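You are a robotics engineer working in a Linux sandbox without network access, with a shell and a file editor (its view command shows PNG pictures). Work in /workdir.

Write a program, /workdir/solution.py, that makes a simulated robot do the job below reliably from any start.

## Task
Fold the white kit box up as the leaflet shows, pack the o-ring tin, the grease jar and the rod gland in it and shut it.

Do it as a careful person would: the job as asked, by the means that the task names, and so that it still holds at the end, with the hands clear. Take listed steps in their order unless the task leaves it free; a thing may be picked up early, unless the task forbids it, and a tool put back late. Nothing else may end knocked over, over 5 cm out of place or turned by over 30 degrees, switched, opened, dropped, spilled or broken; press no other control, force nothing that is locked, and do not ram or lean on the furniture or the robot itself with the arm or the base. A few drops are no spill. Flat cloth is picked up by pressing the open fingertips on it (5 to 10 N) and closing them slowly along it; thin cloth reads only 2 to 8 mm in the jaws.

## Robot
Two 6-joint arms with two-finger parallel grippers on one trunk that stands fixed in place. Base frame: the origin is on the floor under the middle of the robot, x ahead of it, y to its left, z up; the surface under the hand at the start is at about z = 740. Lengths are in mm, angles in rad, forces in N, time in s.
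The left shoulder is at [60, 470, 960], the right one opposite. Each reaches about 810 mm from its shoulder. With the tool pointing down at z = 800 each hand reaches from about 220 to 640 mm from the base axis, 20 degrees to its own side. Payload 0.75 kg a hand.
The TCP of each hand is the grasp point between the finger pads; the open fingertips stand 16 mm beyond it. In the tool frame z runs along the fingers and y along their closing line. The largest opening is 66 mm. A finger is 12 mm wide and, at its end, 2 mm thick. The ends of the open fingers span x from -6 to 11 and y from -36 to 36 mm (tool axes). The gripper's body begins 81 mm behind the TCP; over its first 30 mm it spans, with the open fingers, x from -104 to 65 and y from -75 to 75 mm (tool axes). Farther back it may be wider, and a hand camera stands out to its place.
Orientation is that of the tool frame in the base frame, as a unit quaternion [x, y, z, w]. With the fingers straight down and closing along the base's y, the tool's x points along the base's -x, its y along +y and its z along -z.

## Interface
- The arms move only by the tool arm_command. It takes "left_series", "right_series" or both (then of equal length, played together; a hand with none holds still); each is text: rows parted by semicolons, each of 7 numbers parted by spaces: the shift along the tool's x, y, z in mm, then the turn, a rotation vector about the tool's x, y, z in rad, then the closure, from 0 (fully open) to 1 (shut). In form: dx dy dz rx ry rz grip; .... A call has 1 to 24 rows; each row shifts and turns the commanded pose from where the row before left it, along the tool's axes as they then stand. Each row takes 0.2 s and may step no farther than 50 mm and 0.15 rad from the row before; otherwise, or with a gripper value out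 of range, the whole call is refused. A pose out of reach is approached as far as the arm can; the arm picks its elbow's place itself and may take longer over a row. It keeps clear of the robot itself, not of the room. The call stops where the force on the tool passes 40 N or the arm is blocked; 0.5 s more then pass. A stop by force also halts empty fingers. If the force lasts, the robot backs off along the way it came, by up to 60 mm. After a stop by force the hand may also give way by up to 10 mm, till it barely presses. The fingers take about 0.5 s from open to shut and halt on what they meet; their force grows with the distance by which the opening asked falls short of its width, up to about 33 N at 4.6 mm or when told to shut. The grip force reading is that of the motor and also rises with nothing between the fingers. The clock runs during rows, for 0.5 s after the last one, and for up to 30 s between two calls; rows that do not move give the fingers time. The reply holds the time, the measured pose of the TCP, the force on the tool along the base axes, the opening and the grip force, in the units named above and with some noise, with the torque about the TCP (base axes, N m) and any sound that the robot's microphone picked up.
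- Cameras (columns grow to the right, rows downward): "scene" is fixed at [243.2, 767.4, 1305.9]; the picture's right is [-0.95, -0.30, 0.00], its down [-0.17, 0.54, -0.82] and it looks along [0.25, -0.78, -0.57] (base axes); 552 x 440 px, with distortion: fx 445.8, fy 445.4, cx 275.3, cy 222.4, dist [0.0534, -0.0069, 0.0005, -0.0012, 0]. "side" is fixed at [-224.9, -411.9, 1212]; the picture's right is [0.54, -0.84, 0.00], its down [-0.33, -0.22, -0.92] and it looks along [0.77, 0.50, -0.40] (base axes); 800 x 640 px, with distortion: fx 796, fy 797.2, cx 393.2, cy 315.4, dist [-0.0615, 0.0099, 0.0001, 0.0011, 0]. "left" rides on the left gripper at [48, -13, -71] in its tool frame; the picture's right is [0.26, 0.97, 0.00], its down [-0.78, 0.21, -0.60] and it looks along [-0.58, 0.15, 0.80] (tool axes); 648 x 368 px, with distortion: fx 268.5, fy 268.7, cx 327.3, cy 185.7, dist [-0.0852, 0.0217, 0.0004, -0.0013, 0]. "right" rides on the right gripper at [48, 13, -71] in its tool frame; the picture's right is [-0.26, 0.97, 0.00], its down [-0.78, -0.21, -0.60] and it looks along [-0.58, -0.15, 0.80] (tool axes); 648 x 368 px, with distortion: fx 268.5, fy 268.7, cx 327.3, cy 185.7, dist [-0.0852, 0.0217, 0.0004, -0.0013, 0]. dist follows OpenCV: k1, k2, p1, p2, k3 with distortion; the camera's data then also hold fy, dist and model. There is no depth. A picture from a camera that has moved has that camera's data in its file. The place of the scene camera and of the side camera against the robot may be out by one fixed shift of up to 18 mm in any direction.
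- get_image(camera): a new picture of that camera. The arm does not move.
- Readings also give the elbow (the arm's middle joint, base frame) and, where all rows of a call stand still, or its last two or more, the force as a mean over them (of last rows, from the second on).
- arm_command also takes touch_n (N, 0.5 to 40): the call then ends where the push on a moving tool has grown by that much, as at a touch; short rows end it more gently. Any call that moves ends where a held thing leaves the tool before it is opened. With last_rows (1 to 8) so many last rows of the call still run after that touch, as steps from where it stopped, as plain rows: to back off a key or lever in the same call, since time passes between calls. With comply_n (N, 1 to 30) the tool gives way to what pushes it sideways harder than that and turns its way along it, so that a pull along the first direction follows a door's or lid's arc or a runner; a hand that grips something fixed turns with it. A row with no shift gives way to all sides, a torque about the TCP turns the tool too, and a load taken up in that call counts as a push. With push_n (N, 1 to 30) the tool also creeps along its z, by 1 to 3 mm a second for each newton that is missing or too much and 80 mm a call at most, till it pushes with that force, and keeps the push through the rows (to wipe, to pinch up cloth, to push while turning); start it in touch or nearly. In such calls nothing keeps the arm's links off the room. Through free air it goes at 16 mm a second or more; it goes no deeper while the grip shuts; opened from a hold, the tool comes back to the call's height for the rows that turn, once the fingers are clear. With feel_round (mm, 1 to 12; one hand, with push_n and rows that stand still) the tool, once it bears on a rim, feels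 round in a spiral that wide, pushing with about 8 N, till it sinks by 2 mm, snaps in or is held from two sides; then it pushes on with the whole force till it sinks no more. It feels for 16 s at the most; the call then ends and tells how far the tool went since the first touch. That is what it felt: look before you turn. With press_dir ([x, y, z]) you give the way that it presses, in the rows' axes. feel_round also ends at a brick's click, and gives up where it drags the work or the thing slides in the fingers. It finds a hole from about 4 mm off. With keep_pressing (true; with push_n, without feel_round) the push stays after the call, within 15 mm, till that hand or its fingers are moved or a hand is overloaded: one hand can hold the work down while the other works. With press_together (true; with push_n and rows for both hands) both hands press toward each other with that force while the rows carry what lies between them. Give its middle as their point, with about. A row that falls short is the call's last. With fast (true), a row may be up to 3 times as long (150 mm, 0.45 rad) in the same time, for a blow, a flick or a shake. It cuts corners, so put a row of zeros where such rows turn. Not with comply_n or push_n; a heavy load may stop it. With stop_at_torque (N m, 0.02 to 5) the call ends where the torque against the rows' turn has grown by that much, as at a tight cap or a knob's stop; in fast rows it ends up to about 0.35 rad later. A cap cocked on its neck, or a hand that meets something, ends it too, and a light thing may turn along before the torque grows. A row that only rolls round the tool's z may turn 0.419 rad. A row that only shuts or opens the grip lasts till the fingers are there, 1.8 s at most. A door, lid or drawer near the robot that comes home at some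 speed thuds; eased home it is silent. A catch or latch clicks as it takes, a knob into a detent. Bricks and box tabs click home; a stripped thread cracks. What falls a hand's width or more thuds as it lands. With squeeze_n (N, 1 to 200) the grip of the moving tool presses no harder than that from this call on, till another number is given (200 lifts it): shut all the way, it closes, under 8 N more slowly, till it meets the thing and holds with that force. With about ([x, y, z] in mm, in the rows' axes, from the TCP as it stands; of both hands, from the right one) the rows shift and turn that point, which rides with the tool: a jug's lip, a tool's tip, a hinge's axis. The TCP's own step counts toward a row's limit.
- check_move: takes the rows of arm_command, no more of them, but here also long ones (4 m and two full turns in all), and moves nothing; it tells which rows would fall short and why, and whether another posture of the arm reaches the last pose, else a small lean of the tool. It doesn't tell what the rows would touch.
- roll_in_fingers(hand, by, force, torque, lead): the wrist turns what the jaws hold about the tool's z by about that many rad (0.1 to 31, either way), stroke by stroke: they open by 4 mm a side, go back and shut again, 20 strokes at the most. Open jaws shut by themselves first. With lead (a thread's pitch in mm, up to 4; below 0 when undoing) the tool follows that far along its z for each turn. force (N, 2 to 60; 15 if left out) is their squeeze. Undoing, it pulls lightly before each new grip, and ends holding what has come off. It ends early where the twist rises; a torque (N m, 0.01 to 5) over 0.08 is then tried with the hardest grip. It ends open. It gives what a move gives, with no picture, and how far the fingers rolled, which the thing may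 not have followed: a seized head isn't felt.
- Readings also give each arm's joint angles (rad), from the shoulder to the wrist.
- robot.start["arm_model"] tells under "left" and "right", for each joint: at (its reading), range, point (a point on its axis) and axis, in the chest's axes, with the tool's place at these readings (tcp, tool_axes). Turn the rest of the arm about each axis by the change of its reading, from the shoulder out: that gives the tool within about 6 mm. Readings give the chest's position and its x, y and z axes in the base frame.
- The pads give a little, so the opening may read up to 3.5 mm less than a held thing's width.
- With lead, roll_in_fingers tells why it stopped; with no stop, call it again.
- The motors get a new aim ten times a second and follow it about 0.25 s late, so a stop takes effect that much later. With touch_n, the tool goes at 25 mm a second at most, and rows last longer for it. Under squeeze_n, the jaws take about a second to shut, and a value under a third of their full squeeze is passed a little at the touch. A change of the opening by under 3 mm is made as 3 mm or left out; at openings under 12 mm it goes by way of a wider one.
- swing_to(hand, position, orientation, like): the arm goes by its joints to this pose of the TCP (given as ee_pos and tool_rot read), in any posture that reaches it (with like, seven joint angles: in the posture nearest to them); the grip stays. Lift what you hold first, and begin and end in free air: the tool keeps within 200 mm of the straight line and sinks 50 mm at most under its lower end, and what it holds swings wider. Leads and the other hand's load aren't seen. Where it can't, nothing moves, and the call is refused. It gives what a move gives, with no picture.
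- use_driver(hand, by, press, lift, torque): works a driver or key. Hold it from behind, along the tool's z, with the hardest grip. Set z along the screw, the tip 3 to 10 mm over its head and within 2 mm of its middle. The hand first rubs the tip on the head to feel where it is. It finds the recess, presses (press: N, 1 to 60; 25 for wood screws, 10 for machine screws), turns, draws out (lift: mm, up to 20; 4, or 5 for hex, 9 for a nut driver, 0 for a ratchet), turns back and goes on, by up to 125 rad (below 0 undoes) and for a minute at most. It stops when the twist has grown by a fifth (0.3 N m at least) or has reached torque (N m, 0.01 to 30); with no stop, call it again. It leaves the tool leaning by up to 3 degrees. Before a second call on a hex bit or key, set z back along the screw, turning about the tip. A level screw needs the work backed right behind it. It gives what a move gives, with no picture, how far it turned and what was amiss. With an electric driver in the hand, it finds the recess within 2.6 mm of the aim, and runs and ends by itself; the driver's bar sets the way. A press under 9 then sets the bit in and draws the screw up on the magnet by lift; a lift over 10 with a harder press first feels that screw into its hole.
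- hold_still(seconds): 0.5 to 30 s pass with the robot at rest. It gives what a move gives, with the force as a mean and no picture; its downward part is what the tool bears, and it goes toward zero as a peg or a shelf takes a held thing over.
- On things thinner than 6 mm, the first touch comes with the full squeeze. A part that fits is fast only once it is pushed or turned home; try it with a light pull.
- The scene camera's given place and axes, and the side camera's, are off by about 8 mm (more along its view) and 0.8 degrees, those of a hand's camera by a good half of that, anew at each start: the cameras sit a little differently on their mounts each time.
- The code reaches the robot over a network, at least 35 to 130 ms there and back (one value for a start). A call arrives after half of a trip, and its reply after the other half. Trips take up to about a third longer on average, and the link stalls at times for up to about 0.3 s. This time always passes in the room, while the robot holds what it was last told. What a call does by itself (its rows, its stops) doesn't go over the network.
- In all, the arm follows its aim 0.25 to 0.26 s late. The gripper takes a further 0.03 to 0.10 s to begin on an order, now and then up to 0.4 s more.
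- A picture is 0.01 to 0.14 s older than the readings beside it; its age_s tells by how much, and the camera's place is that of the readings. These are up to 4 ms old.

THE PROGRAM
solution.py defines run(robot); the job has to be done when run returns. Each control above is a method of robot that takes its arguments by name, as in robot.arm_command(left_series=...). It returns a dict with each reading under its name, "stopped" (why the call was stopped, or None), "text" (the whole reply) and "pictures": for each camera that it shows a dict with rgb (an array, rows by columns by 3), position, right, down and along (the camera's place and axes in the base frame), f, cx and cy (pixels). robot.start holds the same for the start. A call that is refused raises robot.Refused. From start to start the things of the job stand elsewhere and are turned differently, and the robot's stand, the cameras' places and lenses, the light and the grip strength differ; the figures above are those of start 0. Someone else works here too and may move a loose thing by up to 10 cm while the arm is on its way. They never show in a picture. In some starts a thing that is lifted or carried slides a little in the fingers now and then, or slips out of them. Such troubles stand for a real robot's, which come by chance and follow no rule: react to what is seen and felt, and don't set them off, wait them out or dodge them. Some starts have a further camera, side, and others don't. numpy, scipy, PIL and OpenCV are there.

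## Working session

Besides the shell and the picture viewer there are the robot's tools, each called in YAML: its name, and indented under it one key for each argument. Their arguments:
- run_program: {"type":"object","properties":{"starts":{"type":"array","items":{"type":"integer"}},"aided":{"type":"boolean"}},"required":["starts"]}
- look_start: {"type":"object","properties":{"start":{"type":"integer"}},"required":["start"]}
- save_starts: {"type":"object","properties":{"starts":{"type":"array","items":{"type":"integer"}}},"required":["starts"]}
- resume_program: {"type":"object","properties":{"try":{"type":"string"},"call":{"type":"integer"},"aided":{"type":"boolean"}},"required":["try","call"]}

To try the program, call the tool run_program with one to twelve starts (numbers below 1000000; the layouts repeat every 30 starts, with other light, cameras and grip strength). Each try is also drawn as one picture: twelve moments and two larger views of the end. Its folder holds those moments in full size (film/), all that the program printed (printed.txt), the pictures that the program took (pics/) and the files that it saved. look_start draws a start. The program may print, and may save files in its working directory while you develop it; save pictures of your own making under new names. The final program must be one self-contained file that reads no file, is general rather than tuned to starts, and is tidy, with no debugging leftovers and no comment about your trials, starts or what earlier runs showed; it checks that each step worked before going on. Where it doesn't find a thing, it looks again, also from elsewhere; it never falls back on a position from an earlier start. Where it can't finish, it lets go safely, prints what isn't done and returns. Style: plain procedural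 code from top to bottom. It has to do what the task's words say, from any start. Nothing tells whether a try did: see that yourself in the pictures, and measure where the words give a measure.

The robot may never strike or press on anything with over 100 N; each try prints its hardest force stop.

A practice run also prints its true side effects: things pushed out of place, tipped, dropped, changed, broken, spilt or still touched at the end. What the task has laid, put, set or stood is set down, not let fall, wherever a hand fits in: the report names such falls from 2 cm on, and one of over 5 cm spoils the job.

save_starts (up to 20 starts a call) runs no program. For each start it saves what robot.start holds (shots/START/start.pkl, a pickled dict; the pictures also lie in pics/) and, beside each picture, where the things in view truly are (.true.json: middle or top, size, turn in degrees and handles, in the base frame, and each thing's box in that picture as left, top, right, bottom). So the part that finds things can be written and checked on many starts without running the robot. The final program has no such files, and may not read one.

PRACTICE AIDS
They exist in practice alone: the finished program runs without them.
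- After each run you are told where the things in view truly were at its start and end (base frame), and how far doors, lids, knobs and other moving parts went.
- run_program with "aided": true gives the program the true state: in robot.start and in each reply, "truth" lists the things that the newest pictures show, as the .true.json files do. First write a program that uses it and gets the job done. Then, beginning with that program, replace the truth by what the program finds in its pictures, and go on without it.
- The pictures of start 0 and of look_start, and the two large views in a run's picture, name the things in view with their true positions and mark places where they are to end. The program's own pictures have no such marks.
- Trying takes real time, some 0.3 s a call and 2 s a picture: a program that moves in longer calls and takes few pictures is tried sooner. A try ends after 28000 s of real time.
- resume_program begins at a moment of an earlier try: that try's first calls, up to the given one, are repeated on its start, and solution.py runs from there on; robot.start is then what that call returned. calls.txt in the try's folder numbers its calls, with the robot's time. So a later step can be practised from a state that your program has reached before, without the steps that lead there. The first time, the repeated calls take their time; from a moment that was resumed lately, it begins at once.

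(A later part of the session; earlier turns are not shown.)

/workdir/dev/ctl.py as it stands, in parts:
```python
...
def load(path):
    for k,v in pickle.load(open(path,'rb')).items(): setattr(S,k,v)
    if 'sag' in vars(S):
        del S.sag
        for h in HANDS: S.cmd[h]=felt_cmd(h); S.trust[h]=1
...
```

View /workdir/v/m.png

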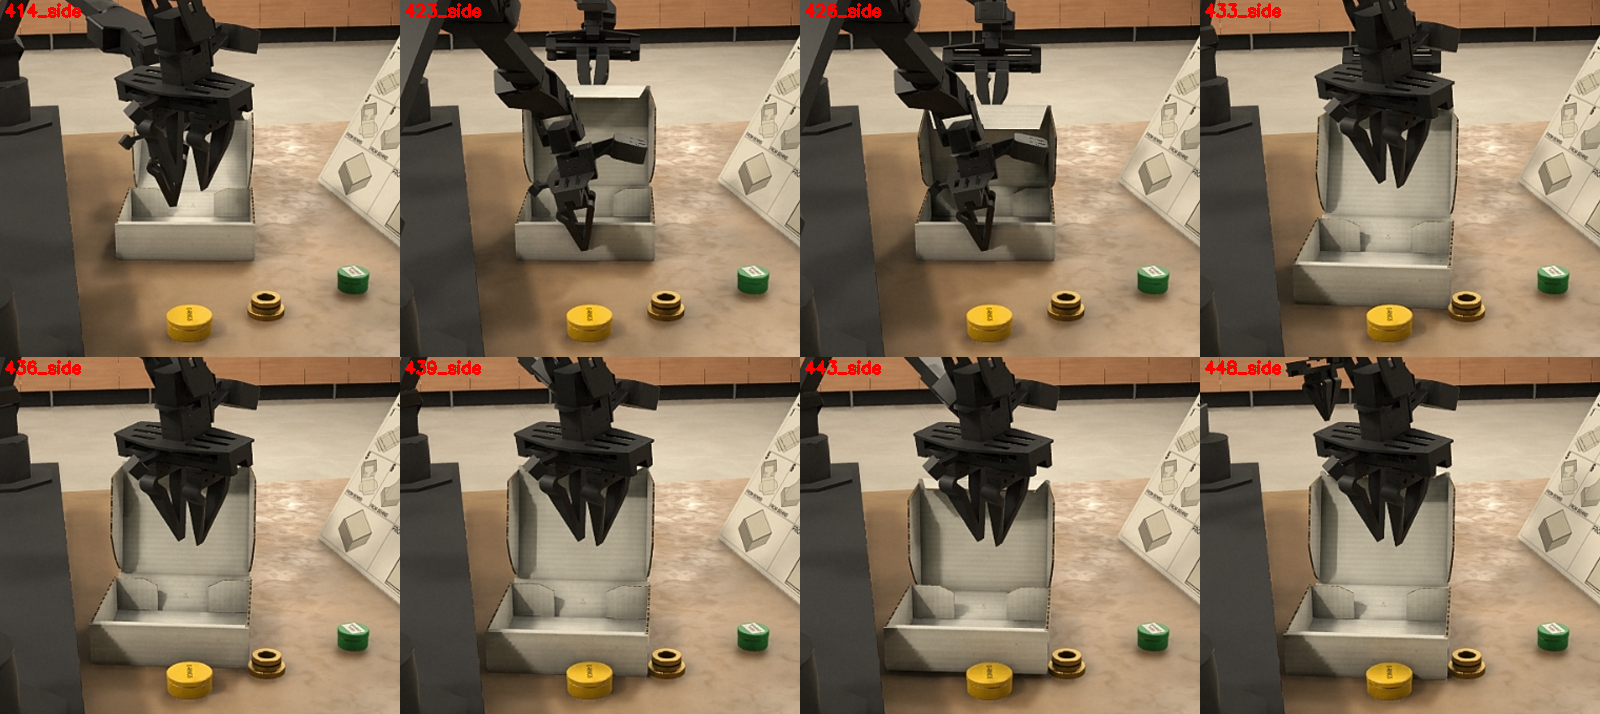

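```bash
cd /workdir && cat > /tmp/a.py <<'E'
import json,glob,numpy as np
for s in range(30):
    T={}
    for f in glob.glob(f'shots/{s}/pics/*.true.json'):
        d=json.load(open(f)); 
        for t in (d if isinstance(d,list) else d.get('things')): T[t['name']]=t
    b=T['white kit box']; o='%2d box %3d %3d %4d |'%(s,*b['centre'][:2],b['yaw'])
    for n in('o-ring tin','grease jar','rod gland'):
        x,y=T[n]['centre'][:2] if n in T else (0,0); o+=' %3d %4d d%3d |'%(x,y,np.hypot(x-60,y+470))
    print(o,'side' if glob.glob(f'shots/{s}/pics/*side.png') else '', set(tuple(T[n]['size']) for n in T if 'size' in T[n] and 'box' not in n)-{(53,53,23),(41,41,24),(45,45,22)} or '')
E
python3 /tmp/a.py
```

```text
 0 box 455  49    8 | 486 -245 d481 | 586 -260 d566 | 350 -176 d412 | side 
 1 box 406  84   -5 | 422 -319 d392 | 303 -162 d392 | 499 -224 d503 | side 
 2 box 327  68  -17 | 379 -245 d390 | 431 -143 d494 | 525 -182 d546 | side 
 3 box 405  93    8 | 538 -180 d559 | 359 -160 d430 | 637 -136 d666 | side 
 4 box 440  98  -15 | 427 -229 d439 | 596 -105 d648 | 567 -279 d541 | side 
 5 box 413  46  -23 | 331 -240 d355 | 575 -118 d623 | 534 -320 d497 | side 
 6 box 455 185   11 | 289 -164 d382 | 384 -243 d395 | 501 -144 d548 | side 
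 7 box 401 111   -1 | 496 -212 d506 | 422 -141 d489 | 587 -193 d595 | side 
 8 box 415 178  -48 | 472 -109 d547 | 559 -280 d533 | 349 -245 d366 | side 
 9 box 426  88   15 | 428 -270 d418 | 597 -193 d604 | 559 -109 d615 | side 
10 box 455 169  -21 | 439 -183 d475 | 534 -103 d599 | 518 -231 d516 | side 
11 box 411  10    0 | 415 -220 d434 | 394 -332 d361 | 535 -248 d524 | side 
12 box 435  21   -9 | 310 -276 d316 | 302 -192 d368 | 549 -233 d543 | side 
13 box 418  53  -11 | 311 -264 d324 | 469 -228 d475 | 547 -319 d509 | side 
14 box 394 176    2 | 342 -240 d363 | 422 -163 d474 | 517 -145 d560 | side 
15 box 351 105   29 | 443 -368 d396 | 341 -176 d406 | 437 -235 d444 | side 
16 box 473  92  -23 | 523 -301 d492 | 446 -186 d479 | 531 -216 d535 | side 
17 box 440 103   -9 | 383 -241 d395 | 565 -192 d576 | 383 -149 d455 | side 
18 box 295 168   42 | 534    3 d669 | 551 -161 d580 | 391  -51 d533 | side {(420.0, 193.0, 265.0)}
19 box 392  64   39 | 542 -227 d539 | 391 -253 d395 | 615 -332 d571 | side 
20 box 432 236   22 | 363 -160 d433 | 430  -70 d544 | 556 -138 d596 | side 
21 box 454  95  -18 | 531 -234 d526 | 319 -153 d409 | 395 -343 d358 | side 
22 box 351 107  -10 | 263 -196 d341 | 451 -121 d524 | 594 -119 d639 | side 
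23 box 355 124    0 | 513 -308 d481 | 343 -188 d399 | 427 -140 d493 | side 
24 box 445  60  -14 | 352 -178 d412 | 617  -69 d686 | 543 -188 d559 | side 
25 box 457  94  -10 | 354 -175 d416 | 446 -170 d488 | 527 -206 d536 | side 
26 box 388  42   -6 | 306 -241 d336 | 536 -163 d566 | 406 -210 d432 | side 
27 box 435 185   23 | 516  -78 d601 | 343 -143 d432 | 418  -72 d535 | side 
28 box 376 179  -16 | 583 -236 d572 | 330 -132 d432 | 436 -209 d457 | side 
29 box 446 116   23 | 395 -137 d472 | 577 -116 d626 | 554 -314 d518 | side 
```

View /workdir/v/lay0.png

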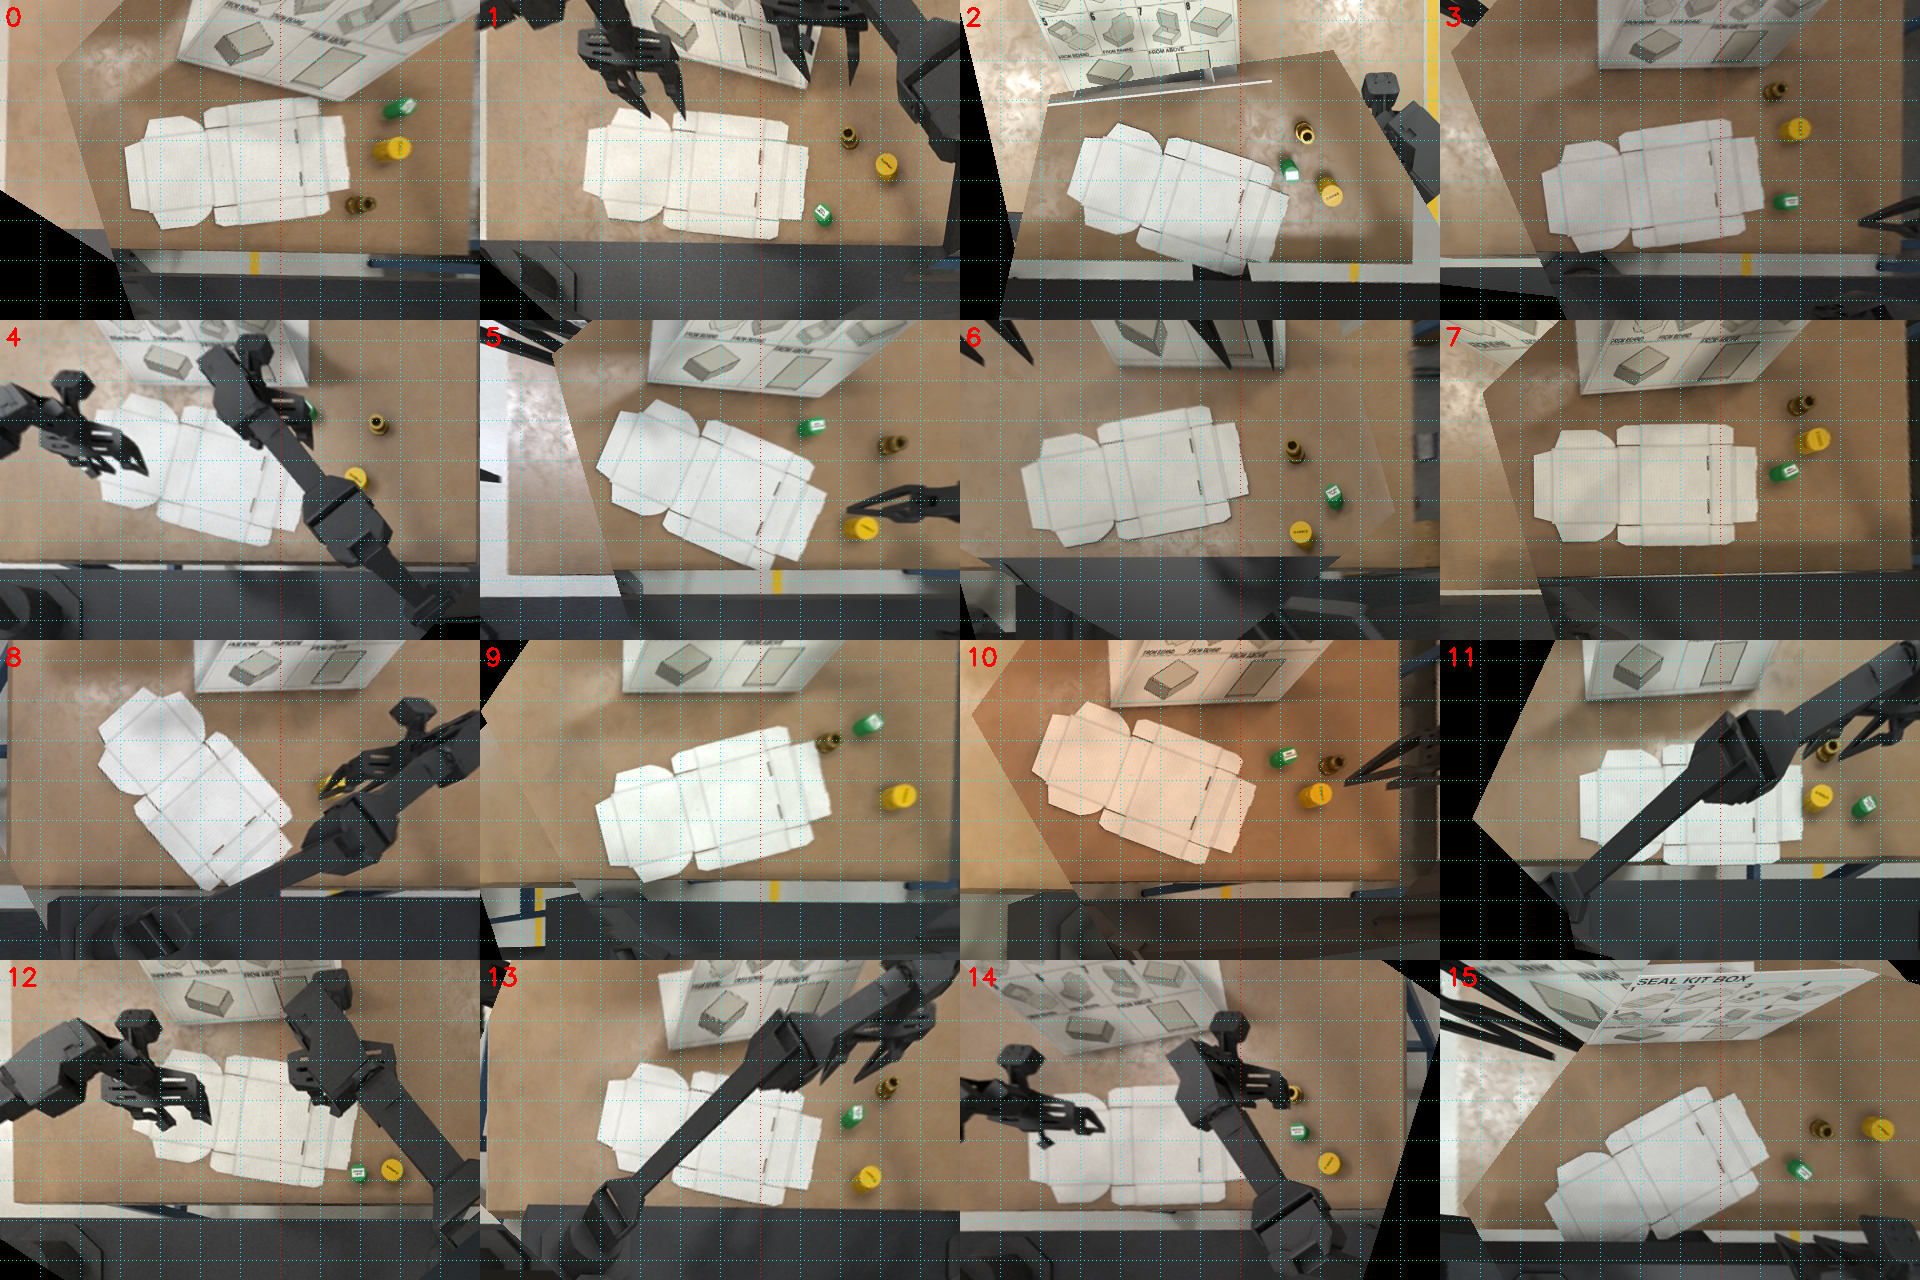

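```bash
cd /workdir; ls; ls dev; wc -l dev/*.py; cat b.sh lg.sh l2.sh l3.sh
```

```text
__pycache__
b.sh
dev
geo.py
l2.sh
l3.sh
lg.sh
lib0.py
pics
rect.py
runs
shots
solution.py
start0
tab.py
v
aud.py
aud2.py
aud3.py
aud4.py
core.py
crop.py
ctl.py
do.py
do2.py
do3.py
do4.py
do5.py
e1.py
e10.py
e11.py
e12.py
e13.py
e14.py
e15.py
e16.py
e17.py
e18.py
e19.py
e2.py
e20.py
e21.py
e22.py
e23.py
e3.py
e4.py
e5.py
e6.py
e7.py
e8.py
e9.py
fing.py
fing2.py
fit0.py
fr.py
fr2.py
fr3.py
fr4.py
hull.py
kin.py
kin2.py
lay.py
lib.py
model.py
mont.py
ops.py
opt.py
opt2.py
stiff.py
stiff2.py
t2.py
t3.py
t4.py
view.py
vis.py
    16 dev/aud.py
    11 dev/aud2.py
    12 dev/aud3.py
    11 dev/aud4.py
    23 dev/core.py
     8 dev/crop.py
   161 dev/ctl.py
    33 dev/do.py
    37 dev/do2.py
    66 dev/do3.py
   127 dev/do4.py
    76 dev/do5.py
    17 dev/e1.py
     7 dev/e10.py
    20 dev/e11.py
    13 dev/e12.py
     7 dev/e13.py
     7 dev/e14.py
     8 dev/e15.py
     5 dev/e16.py
    18 dev/e17.py
    11 dev/e18.py
     7 dev/e19.py
    17 dev/e2.py
    18 dev/e20.py
    16 dev/e21.py
    12 dev/e22.py
     6 dev/e23.py
    20 dev/e3.py
    25 dev/e4.py
    14 dev/e5.py
    29 dev/e6.py
    24 dev/e7.py
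    22 dev/e8.py
    10 dev/e9.py
    61 dev/fing.py
    65 dev/fing2.py
    75 dev/fit0.py
    19 dev/fr.py
    18 dev/fr2.py
     9 dev/fr3.py
    17 dev/fr4.py
    32 dev/hull.py
    44 dev/kin.py
    29 dev/kin2.py
    22 dev/lay.py
    90 dev/lib.py
    22 dev/model.py
    13 dev/mont.py
    46 dev/ops.py
    24 dev/opt.py
    23 dev/opt2.py
    16 dev/stiff.py
    14 dev/stiff2.py
    16 dev/t2.py
    13 dev/t3.py
    14 dev/t4.py
    19 dev/view.py
    97 dev/vis.py
  1712 total
#!/bin/bash
cd /workdir; cat dev/core.py dev/vis.py dev/ctl.py dev/model.py dev/ops.py dev/do.py dev/do2.py dev/do3.py dev/do4.py dev/do5.py "$@" > solution.py; python3 -m py_compile solution.py
#!/bin/bash
d=$(ls -d /workdir/runs/*_start* | tail -1); echo $d; grep -v '^#[0-9]*  [lr] ' $d/log.txt | sed 's/ t=[0-9.]*//; s/  */ /g' | cut -c1-${1:-200}
#!/bin/bash
/workdir/lg.sh ${1:-150} | grep -E "\[[a-z ]*\] #|\*|>>|!!|saved|picked|${2:-zzzz}"
#!/bin/bash
/workdir/lg.sh ${1:-170} | sed 's/rs=[0-9.]* //; s/ls=[0-9.]* //; s/[rl][fb]e=[89][0-9] //g; s/fw=[89][0-9] wt=8[0-9] iw=9[0-9]//; s/\.0\([],]\)/\1/g'
```

```bash
cd /workdir; cat dev/core.py dev/vis.py
```

```text
import numpy as np, time, os, pickle, cv2
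from scipy.spatial.transform import Rotation as Rot
from scipy.ndimage import map_coordinates
np.set_printoptions(precision=1,suppress=True,linewidth=200)
DOWN=np.array([[-1.,0,0],[0,1,0],[0,0,-1]]); UP=np.array([0,0,1.])
def turn(ax,a): return Rot.from_rotvec(np.asarray(ax,float)*np.radians(a)).as_matrix()
def Rz(a): return turn([0,0,1],a)
def Rx(a): return turn([1,0,0],a)
def Ry(a): return turn([0,1,0],a)
def unit(v): v=np.asarray(v,float); return v/np.linalg.norm(v)
def ori(az,tilt=0,roll=0): return Rz(az)@Ry(-tilt)@Rz(roll)@DOWN
def frame(z,y):
    z=unit(z); y=unit(np.asarray(y,float)-z*np.dot(y,z)); return np.column_stack([np.cross(y,z),y,z])
SH={'left':np.array([60,470,960.]),'right':np.array([60,-470,960.])}
L1,L2,L3,EO=305.9,300.0,199.8,0.1958
HANDS=('left','right')
def ik(h,T):
    w=T[:3,3]-L3*T[:3,2]-SH[h]; phi=np.arctan2(w[1],w[0]); r=np.hypot(w[0],w[1]); d0=np.hypot(r,w[2]); d=min(d0,L1+L2-.1)
    a=np.arctan2(r,w[2])-np.arccos((L1*L1+d*d-L2*L2)/(2*L1*d)); b=np.pi-np.arccos((L1*L1+L2*L2-d*d)/(2*L1*L2))
    M=(Rz(np.degrees(phi))@Ry(np.degrees(a+b))).T@T[:3,:3]
    q4,q5,q6=np.arctan2(M[1,2],M[0,2]),np.arccos(np.clip(M[2,2],-1,1)),np.arctan2(M[2,1],-M[2,0])
    s=1 if h=='right' else -1
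    return np.array([s*phi,a-EO,b+EO,s*q4,q5,s*q6]),d0
from scipy.ndimage import map_coordinates
TABLE=740.0; CARD=2.7
def H(R,p): T=np.eye(4); T[:3,:3]=R; T[:3,3]=p; return T
def inv(T): return H(T[:3,:3].T,-T[:3,:3].T@T[:3,3])
def app(T,P): return np.asarray(P,float)@T[:3,:3].T+T[:3,3]
def nudge(x): return H(Rot.from_rotvec(x[:3]).as_matrix(),x[3:6])
def diff(A,B):
    D=inv(A)@B; return np.r_[Rot.from_matrix(D[:3,:3]).as_rotvec(),D[:3,3]]
def given(c):
    U,_,V=np.linalg.svd(np.column_stack([c['right'],c['down'],c['along']])); return H(U@V,c['position'])
def pix(c,Q):
    z=np.maximum(Q[...,2],1e-3); x=Q[...,0]/z;y=Q[...,1]/z
    k1,k2,p1,p2,k3=c['dist'];r=np.minimum(x*x+y*y,3);d=1+k1*r+k2*r*r+k3*r**3
    return np.stack([c['f']*(x*d+2*p1*x*y+p2*(r+2*x*x))+c['cx'],c['fy']*(y*d+p1*(r+2*y*y)+2*p2*x*y)+c['cy']],-1)
def project(c,T,P): return pix(c,app(inv(T),P))
def mount0(h):
    s=1 if h=='left' else -1
    return H(Rot.from_euler('ZYX',[90-s*14.85,0,-36.65],degrees=True).as_matrix(),[48,-13*s,-71.])
def finger_edges(op):
    P=[];T=[];N=[]; y=op/2
    for s in(1,-1):
        for a,b,n in [((0,y,16.07),(5.6,y,16.07),(0,0,1)),((-2.8,y+.2,14.07),(-16.3,y+3.9,-23.9),(-1,0,0)),((8.3,y+3.36,13.07),(13.4,y+14,-11.9),(1,1,0))]:
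            a,b,n=np.array([a,b,n])*[1,s,1]
            for u in np.linspace(0,1,10): P.append(a+(b-a)*u);T.append(unit(b-a));N.append(n)
    return np.array(P),np.array(T),np.array(N,float)
def normals(c,T,P,Tn,N):
    u=project(c,T,P); t=project(c,T,P+Tn*.3)-u; t/=np.linalg.norm(t,axis=1,keepdims=True)+1e-12; n=np.c_[t[:,1],-t[:,0]]
    return u,n*np.sign(((project(c,T,P+N*.3)-u)*n).sum(1))[:,None],t
def gauss_newton(f,x,steps,W,scale,x0=None,its=3):
    x0=np.zeros(len(x)) if x0 is None else x0
    for _ in range(its):
        r=f(x); J=np.array([(f(x+d)-r)/d.sum() for d in np.diag(steps)]).T
        w=1/(1+(r/(2*scale))**2)/scale**2; A=J.T@(J*w[:,None])
        x=x-np.linalg.solve(A+W,J.T@(w*r)+W@(x-x0))
    return x,A,f(x)
def fit_mount(h,c,op):
    g=cv2.GaussianBlur(c['rgb'].astype(np.float32).mean(2),(0,0),0.6); M=finger_edges(op); x=np.zeros(6)
    W=np.diag([1/.005]*3+[1/3.6]*3)**2
    for rg in(30,22,15,8,4,2,2):
        u,n,_=normals(c,mount0(h)@nudge(x),*M); s=np.arange(-rg-2,rg+2.01,.25); X=u[:,None]+n[:,None]*s[None,:,None]
        pr=map_coordinates(g,[X[...,1],X[...,0]],order=1,mode='nearest'); d=pr[:,12:-4]-pr[:,4:-12]; d[pr[:,:-16]>75]=0
        tg=u+n*s[8:-8][d.argmax(1)][:,None]; ok=d.max(1)>25
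        x,A,r=gauss_newton(lambda x:((project(c,mount0(h)@nudge(x),M[0])-tg)*n).sum(1)[ok],x,[1e-4]*3+[.01]*3,W,rg/5)
    return mount0(h)@nudge(x),(abs(r)<0.8).sum()/len(ok)
def finger_mask(c,M,op):
    m=np.zeros(c['rgb'].shape[:2],np.uint8); y=op/2
    for s in(1,-1):
        V=np.array([(x,s*(y+yy),z) for x,yy,z in[(-2.1,0,16),(7.7,0,16),(7.7,2,16),(-2.1,2,16),(-22,5,-40),(19,5,-40),(19,26,-40),(-22,26,-40)]])
        V2=np.array([(x,s*(y+yy),z) for x in(-26,21) for yy,z in[(5,-40),(28,-40),(28,-62),(4,-62)]])
        for U in(V,V2):
            E=np.array([a+(b-a)*u for a in U for b in U for u in(0,.25,.5)])
            cv2.fillConvexPoly(m,cv2.convexHull(np.clip(project(c,M,E),-3000,3000).astype(np.int32)),1)
    return cv2.dilate(m,np.ones((5,5)))>0
HALF=[(0,-198.4),(35,-198.4),None,(38,-201.4),(68,-201.4),None,(71,-198.4),(91.4,-198.4),(94.1,-143),None,(99.5,-143),(138.5,-143),(148,-123),(147.7,-83.3),None,(149.5,-83.3),(149.5,83.3),None,(147.3,83.3),(147,123.5),(137.3,143),(104,143),None,(104.7,150.2),(115.6,159.9),(123.6,171),(130.9,184.5),(136,195.7),(135.3,276.7),(91.5,293.9),None,(85.6,303),(74.7,344.8),(0,344.8)]
LINES=[((38,-79.7),(68,-79.7),1,3.),((99,-88),(99,-136),1,1.8),((97.7,88),(97.7,136),1,2.),((96.2,-75),(96.2,75),2,5),((0,86.4),(90,86.4),2,5),((103,83.2),(143,83.2),2,5),((103,-82.6),(143,-82.6),2,5),((0,139.4),(85,139.4),2,5),((91,152),(91,288),2,5),((0,300.2),(80,300.2),2,5)]
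def blank(step=5):
    P=[];N=[];K=[];I=[]
    segs=[(a,b,0,0) for a,b in zip(HALF,HALF[1:]) if a and b]+LINES
    for s in(1,-1):
        for i,(a,b,k,w) in enumerate(segs):
            a=np.array(a,float);b=np.array(b,float);L=np.linalg.norm(b-a); t=(b-a)/L; n=max(1,int((L-3)/step))
            for u in (np.arange(n)-(n-1)/2)*step+L/2:
                P.append([*((a+t*u)*[s,1]),CARD]);N.append([t[1]*s,-t[0],0]);K.append(k);I.append(i)
    return np.array(P),np.cross([0,0,1],N),np.array(N),np.array(K),np.array(I),segs
def search(c,T,P,Tn,N,K,rg,mask):
    if 'g' not in c: c['g']=cv2.GaussianBlur(c['rgb'].astype(np.float32),(0,0),0.7); c['white']=np.percentile(c['g'][...,2],92)
    g=c['g']; white=c['white']; u,n,t=normals(c,T,P,Tn,N); hh,ww=g.shape[:2]
    s=np.arange(-rg-5,rg+5.01,.5); X=u[:,None]+n[:,None]*s[None,:,None]
    get=lambda im,X,**k:map_coordinates(im,[X[...,1],X[...,0]],order=1,cval=np.nan,**k)
    pr=np.mean([get(g[...,2],X+t[:,None]*k) for k in(-1.5,0,1.5)],0)/white
    if mask is not None: pr[get(mask.astype(np.float32),X)>0]=np.nan
    at=lambda k:pr[:,10+k:pr.shape[1]-10+k]
    step=np.where(at(-6)>0.72,at(-2)-at(2),0)/0.13
    slit=np.where(np.minimum(at(-10),at(10))>0.72,np.minimum(at(-10),at(10))-(at(-2)+at(0)+at(2))/3,0)/0.13
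    lo=(at(-3)+at(-1)+at(1)+at(3))/4
    crease=np.where((lo>0.65)&(abs(at(-10)-at(10))<0.06),(at(-10)+at(-9)+at(9)+at(10))/4-lo,0)/0.03
    d=np.nan_to_num(np.choose(K[:,None],[step,slit,crease])); d[np.isnan(at(-10)+at(10)+at(0))]=0
    k=(d*(1-0.3*(s[10:-10]/rg)**2)).argmax(1); r=np.arange(len(P)); ok=(d[r,k]>1)&(k>0)&(k<d.shape[1]-1)&(app(inv(T),P)[:,2]>20)
    k=np.clip(k,1,d.shape[1]-2)
    k=np.clip(k+np.stack([d[r,k-1],d[r,k],d[r,k+1]]).argmax(0)-1,1,d.shape[1]-2)
    a,b,e=d[r,k-1],d[r,k],d[r,k+1]; ok&=(a>0)&(e>0)
    off=s[10:-10][k]+0.5*np.clip((a-e)/(2*(a-2*b+e)-1e-9),-.5,.5)
    return u+n*off[:,None],n,ok
def fit_view(c,T0,M,W,mask,ranges):
    P,Tn,N,K=M[:4]; x=np.zeros(6)
    for rg in ranges:
        tg,n,ok=search(c,T0@nudge(x),P,Tn,N,K,rg,mask)
        if rg>8: ok&=K<2
        wt=np.where(K==2,0.5,1)[ok]
        x,A,r=gauss_newton(lambda x:((project(c,T0@nudge(x),P[ok])-tg[ok])*n[ok]).sum(1)*wt,x,[1e-4]*3+[.01]*3,W,max(0.6,rg/3),its=2)
    T=T0@nudge(x); res=np.full(len(P),np.nan); res[ok]=-r/wt/((project(c,T,P+N)-project(c,T,P))*n).sum(1)[ok]
    return T,A,r,res
def fk(h,q):
    s=1 if h=='right' else -1
    def J(ax,a): return H(Rot.from_rotvec(np.eye(3)[ax]*a).as_matrix(),[0,0,0])
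    def Z(l): return H(np.eye(3),[0,0,l])
    return H(np.eye(3),SH[h])@J(2,s*q[0])@J(1,q[1]+EO)@Z(L1)@J(1,q[2]-EO)@Z(L2)@J(2,s*q[3])@J(1,q[4])@Z(L3)@J(2,s*q[5])
```

```bash
cd /workdir; cat dev/ctl.py dev/model.py
```

```text
class S: pass
FRIC=np.radians([.13,.45,.5,.15,.22,.1]); FRIC_LOAD=np.radians([0,.38,0,0,0,0]); SAG=np.radians([0,.57,.22,0,.4,0])
def loads(q):
    a=q[1]+q[2]; g5=np.sin(a)*np.cos(q[4])+np.cos(a)*np.sin(q[4])*np.cos(q[3]); g3=np.sin(a)+.25*g5
    return np.array([0,1.4*np.sin(q[1]+EO)+g3,g3,0,g5,0])
def lead(h,q): g=loads(q); return (FRIC+FRIC_LOAD*abs(g))*S.dir[h]-SAG*g
STIFF=np.array([150,200,170,60,85,40])*1e3
def jac(h,q,p=(2.8,0,16)):
    a=app(fk(h,q),p); return np.array([(app(fk(h,q+d),p)-a)/1e-5 for d in np.eye(6)*1e-5]).T
def log(*a):
    print(*a,file=S.out,flush=True)
def joints(h): return np.array(S.r[h+'_joint angles'])[[0,1,3,4,5,6]]
def readpose(h): return H(Rot.from_quat(S.r[h+'_tool_rot']).as_matrix(),S.r[h+'_ee_pos'])
def slack(h): return inv(fk(h,joints(h)))@readpose(h)
def felt_cmd(h): q=joints(h); return fk(h,q+lead(h,q))@slack(h)
def init(robot):
    S.robot=robot; S.r=robot.start; S.cmd={}; S.grip={}; S.log=[]; S.truth={}; S.out=open('log.txt','w'); S.calls=0
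    S.data=[]; S.fresh=set(); S.goal={}; S.dir={}; S.trust={}; S.mount={}
    S.x=np.zeros(27); S.P=np.diag(np.r_[np.tile([.03,.015,.02,.06,.035,.04,.01,.01,.005,6,6,6],2),.02,4,4]**2)
    for h in HANDS:
        S.grip[h]=0.0; S.dir[h]=np.zeros(6); S.cmd[h]=H(DOWN,felt_cmd(h)[:3,3]); S.trust[h]=2
    note(robot.start)
def note(r):
    for t in r.get('truth') or []: n=t['name'].replace('white kit box ',''); S.truth[n]=t; S.fresh.add(n)
def base(h,x):
    k=12*(h=='right'); return H(np.eye(3),SH[h])@nudge(x[k+6:k+12])@H(np.eye(3),-SH[h]),x[k:k+6]
def tool(h,q=None,x=None):
    B,d=base(h,S.x if x is None else x); return B@fk(h,joints(h)+d)@slack(h) if q is None else B@fk(h,q+d)
def solve(h,T):
    B,d=base(h,S.x); q,r=ik(h,inv(B)@T); return q-d,r
def boxT(x=None):
    x=S.x if x is None else x; return H(Rz(np.degrees(x[24])),[x[25],x[26],TABLE])
def txt(rs): return '; '.join(' '.join('%.5f'%v for v in r) for r in rs)
def line(A,B,step=35,rstep=.11):
    rv=Rot.from_matrix(A[:3,:3].T@B[:3,:3]).as_rotvec(); d=B[:3,3]-A[:3,3]
    n=int(max(1,np.ceil(np.linalg.norm(d)/step),np.ceil(np.linalg.norm(rv)/rstep)))
    return [H(A[:3,:3]@Rot.from_rotvec(rv*i/n).as_matrix(),A[:3,3]+d*i/n) for i in range(1,n+1)]
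def goal(h): return S.goal.get(h) if h in S.goal else tool(h)
def play(paths,tag='',still=(),**kw):
    """paths: hand -> list of (T,g) in true coordinates, one a row"""
    n=max(len(v) for v in paths.values()); cmds={}; far=None
    for h,v in paths.items():
        v=v+[v[-1]]*(n-len(v)); q0=solve(h,goal(h))[0]; out=[]
        for T,g,*F in v:
            q,d=solve(h,T)
            if d>590 or abs(q[5])>3 or abs(q[3])>3 or q[1]>1.16: far=(h,T[:3,3],d,q*57.3)
            if d>604 or abs(q[5])>3.05: raise RuntimeError('far %s'%(far,))
            S.dir[h]=np.clip(S.dir[h]+np.clip((q-q0)/np.radians(.1),-1,1),-1,1)*(h not in still); q0=q
            out.append((fk(h,q+lead(h,q)+(jac(h,q).T@F[0]/STIFF if F else 0)),g))
        cmds[h]=out; S.goal[h]=v[-1][0]
    if far: log('!! far',*far)
    rows={h:[] for h in paths}; at=dict(S.cmd)
    for i in range(n):
        k=max(len(line(at[h],cmds[h][i][0],49,.148)) for h in paths)
        for h in paths:
            A=at[h]; B,g=cmds[h][i]; rv=Rot.from_matrix(A[:3,:3].T@B[:3,:3]).as_rotvec()/k
            for j in range(k): rows[h].append([*((A[:3,:3]@Rot.from_rotvec(rv*j).as_matrix()).T@(B[:3,3]-A[:3,3])/k),*rv,g])
            at[h]=B; S.grip[h]=g
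    S.cmd=at; ok=True; S.heard=[]
    for i in range(0,len(rows[h]),24):
        S.r=S.robot.arm_command(**{h+'_series':txt(rows[h][i:i+24]) for h in paths},**kw); S.calls+=1
        S.data.append({k:v for k,v in S.r.items() if k not in('pictures','truth','text')}|{'cmd':dict(S.cmd),'last':i+24>=len(rows[h])})
        extra=[l for l in S.r['text'].split('\n') if not l.startswith(('left_','right_','time_s','chest','left joints','right joints','truth','stops so far'))]
        if extra: log('   >>',extra)
        if S.r['stopped'] or 'out of reach' in S.r['text']:
            ok=False
            for h in paths: show(h,'stopped'); S.cmd[h]=readpose(h); S.goal[h]=tool(h); S.dir[h]*=0; S.trust[h]=0
            break
    for h in paths: show(h,tag)
    return ok
def show(h,tag=''):
    T=tool(h); G=goal(h); B=boxT()
    log('#%d'%S.calls,tag,h[0],'t=%.1f'%S.r['time_s'],'box',app(inv(B),T[:3,3]),'err',B[:3,:3].T@(T[:3,3]-G[:3,3]),'F',S.r[h+'_wrist_force'],'op',S.r[h+'_opening'],'d %d'%solve(h,G)[1])
def way(h,Ts,g=None,step=35):
    A=goal(h); out=[]
    for B in Ts:
        if isinstance(B,tuple): B,g=B
        out+=[(T,S.grip[h] if g is None else g) for T in line(A,B,step)]; A=B
    return out
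def move(h,Ts,g=None,step=35,tag='',extra=0,**kw):
    if not isinstance(Ts,list): Ts=[Ts]
    v=way(h,Ts,g,step); return play({h:v+[v[-1]]*extra},tag,**kw)
def jline(h,A,B):
    qa,qb=solve(h,A)[0],solve(h,B)[0]; n=int(max(1,np.ceil(max(abs(qb-qa)/[.07,.07,.09,.11,.11,.12]))))
    return [tool(h,qa+(qb-qa)*i/n) for i in range(1,n+1)]
def learn(h):
    if abs(S.dir[h][:3]).min()<.99: return
    S.trust[h]=min(S.trust[h]+1,4); q=solve(h,goal(h))[0]; S.cmd[h]=S.cmd[h]@nudge(diff(S.cmd[h],felt_cmd(h))/S.trust[h])
def travel(h,T,g=None,tag=''):
    g=S.grip[h] if g is None else g
    ok=play({h:[(X,g) for X in jline(h,goal(h),T)]+[(T,g)]},tag)
    if ok: learn(h)
    return ok
def snap(cam,tag=''):
    r=S.robot.get_image(camera=cam); note(r); S.calls+=1
    c=r['pictures'][cam]
    S.log.append(dict(tag=tag,cam=cam,pic=dict(c),truth=r.get('truth'),x=S.x.copy(),mount=dict(S.mount),read={k:v for k,v in S.r.items() if k not in('pictures','truth')}))
    return c
def angles(tag=''):
    b=S.truth['white kit box']
    log('   [%s] #%d'%(tag,S.calls),b['centre'],b['yaw'],b['tilt'],' '.join('%s=%.0f'%(''.join(w[0] for w in n.split()),S.truth[n]['now']) for n in PANELS if n in S.fresh and abs(S.truth[n].get('now',0))>1.5)); S.fresh=set()
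def look(tag='',cams=('scene','side')):
    for c in cams: snap(c,tag)
    angles(tag)
def dump(): pickle.dump(S.log,open('log.pkl','wb')); pickle.dump(S.data,open('data.pkl','wb'))
def save(name):
    pickle.dump({k:v for k,v in vars(S).items() if k not in('robot','log','out','r') and not k.startswith('__')},open(name+'.pkl','wb')); log('saved',name,'at call',S.calls)
def load(path):
    for k,v in pickle.load(open(path,'rb')).items(): setattr(S,k,v)
    if 'sag' in vars(S):
        del S.sag
        for h in HANDS: S.cmd[h]=felt_cmd(h); S.trust[h]=1
def calib_view(h,c,M):
    f=lambda x:inv(boxT(x))@tool(h,None,x)@S.mount[h]
    T0=f(S.x); J=np.array([diff(T0,f(S.x+d))/1e-4 for d in np.eye(len(S.x))*1e-4]).T
    Q=np.diag([.002]*3+[.5]*3)**2; C=J@S.P@J.T+Q; W=np.linalg.inv(C); sg=np.sqrt(C[0,0]+C[1,1])
    mask=finger_mask(c,S.mount[h],S.r[h+'_opening']); best=None
    starts=[np.zeros(6)]+([s*np.linalg.cholesky(C)[:,k]*1.3 for k in range(3) for s in(1,-1)] if sg>.025 else [])
    for d in starts:
        T,A,r,res=fit_view(c,T0@nudge(d),M,W,mask,(30,20,12,8,4,3) if sg>.025 else (12,8,4,3)); sc=(abs(r)<1).sum()
        if best is None or sc>best[0]: best=(sc,T,A,len(r))
    sc,T,A,n=best
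    z=diff(T0,T); z=np.linalg.solve(A+W*1e-3,(A+W)@z) if len(starts)==1 else z
    Rm=np.linalg.inv(A+W*1e-3)*2+Q; Sg=J@S.P@J.T+Rm; chi=z@np.linalg.solve(Sg,z)
    log('   calib',h,sc,n,'z',z*[57.3,57.3,57.3,1,1,1],'chi %.1f'%chi)
    if sc<40 or chi>60: return False
    qg=solve(h,goal(h))[0]
    K=S.P@J.T@np.linalg.inv(Sg); S.x=S.x+K@z; S.P=S.P-K@J@S.P; S.goal[h]=tool(h,qg); return True
def fit_reach(h,p,R,dmax=565):
    p=np.array(p,float)
    while ik(h,H(R,p))[1]>dmax: p=p+unit((SH[h]-p)*[1,1,0])*5
    return H(R,p)
def azim(h,p): return np.degrees(np.arctan2(p[1]-SH[h][1],p[0]-SH[h][0]))
def park(h): return H(ori(0),[330,400 if h=='left' else -400,1000])
def calibrate():
    b=S.truth['white kit box']; S.x[24:27]=np.radians(b['yaw']),*b['centre'][:2]; S.P[24:,24:]=np.diag([.005,.4,.4])**2
    M=blank()
    for h in HANDS:
        S.mount[h],qual=fit_mount(h,S.r['pictures'][h] if S.r.get('pictures') else S.robot.start['pictures'][h],66); log(h,qual)
    for h,s in(('left',1),('right',-1)):
        if h=='right': travel('left',park('left'))
        else: travel('right',park('right'))
        for b,az,tilt,roll in [([-60,0,220],0,0,0),([-40,-40,120],0,10,45),([30,0,110],0,40,110),([0,0,150],0,10,0),([0,30,110],0,35,-110),([-80,0,110],40,30,0),([-60,s*100,130],-20,-10,-30)]:
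            p=app(boxT(),b); travel(h,fit_reach(h,p,ori(azim(h,p)+az*s,tilt,s*roll))); calib_view(h,snap(h),M)
    travel('right',park('right'))
    log(S.x*np.r_[np.tile([57.3]*9+[1]*3,2),57.3,1,1])
def tipat(R,p,side=0,op=0,x=2.8):
    """tool pose (box frame R,p) with a fingertip at p"""
    return boxT()@H(R,np.asarray(p,float)-R@[x,side*op/2,16.07])
def lowtip(R,p,side=0,op=0):
    """as tipat, but p's height is that of the tip's lowest corner"""
    c=np.array([[x,y,0] for x in(-4.9,4.9) for y in((-2.1,2.1) if side==0 else (0,2.1*side))])@R.T
    return tipat(R,np.asarray(p,float)-[0,0,c[:,2].min()],side,op)

def truebox():
    b=S.truth['white kit box']; S.x[24:27]=np.radians(b['yaw']),*b['centre'][:2]
def hold(h,p,tilt,roll=0,f=20):
    B=boxT(); yaw=np.degrees(S.x[24]); p=np.array([*p,0.])
    R=ori(azim(h,app(B,p))-yaw,tilt,roll)
    travel(h,lowtip(R,p+[0,0,100]),1.0); T=lowtip(R,p+[0,0,2.7])
    play({h:way(h,[lowtip(R,p+[0,0,12])])+way(h,[T])[-1:]+[(T,1.,np.array([0,0,-f*k])) for k in(.2,.5,1)]},'hold')
def mirror(P,sx=1,sy=1): return np.array(P,float)*[sx,sy]
def sym(P): return np.r_[mirror(P),mirror(P,-1)[::-1]]
# name: parent, point on the crease, outward direction, outline
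PANELS={'base':(None,(0,0),(1,0),sym([(96.5,-86.6),(96.5,86.6)]))}
for s,n in((1,'right'),(-1,'left')):
    PANELS[n+' side']=('base',(96.5*s,0),(s,0),mirror([(96.5,-83.3),(149.5,-83.3),(149.5,83.3),(96.5,83.3)],s))
    for e,m in((-1,' front ear'),(1,' back ear')):
        PANELS[n+m]=(n+' side',(123*s,83.3*e),(0,e),mirror([(99.3,83.3),(147.5,83.3),(147.5,123),(138,143),(99.3,143)],s,e))
PANELS['front wall']=('base',(0,-86.6),(0,-1),sym([(97.8,-86.6),(97.8,-139.5)]))
PANELS['wall top']=('front wall',(0,-139.5),(0,-1),sym([(94.1,-139.5),(94.1,-146.4)]))
PANELS['inner wall']=('wall top',(0,-146.4),(0,-1),sym([(94.1,-146.4),(91.4,-198.4),(71,-198.4),(68,-201.4),(38,-201.4),(35,-198.4)]))
PANELS['back wall']=('base',(0,86.6),(0,1),sym([(96.5,86.6),(96.5,139.4)]))
PANELS['lid']=('back wall',(0,139.4),(0,1),sym([(91.5,139.4),(91.5,301)]))
for s,n in((1,'right'),(-1,'left')):
    PANELS[n+' lid wing']=('lid',(91.5*s,220),(s,0),mirror([(91.5,143),(104.7,150.2),(115.6,159.9),(123.6,171),(130.9,184.5),(136,195.7),(135.3,276.7),(91.5,293.9)],s))
PANELS['lid flap']=('lid',(0,301),(0,1),sym([(85.6,301),(74.7,344.8)]))
def panel_frames(ang):
    out={}
    for n,(par,p,d,_) in PANELS.items():
        if par is None: out[n]=np.eye(4); continue
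        R=turn(np.cross([*d,0],UP),ang.get(n,0)); p=np.array([*p,CARD/2]); out[n]=out[par]@H(R,p-R@p)
    return out
```

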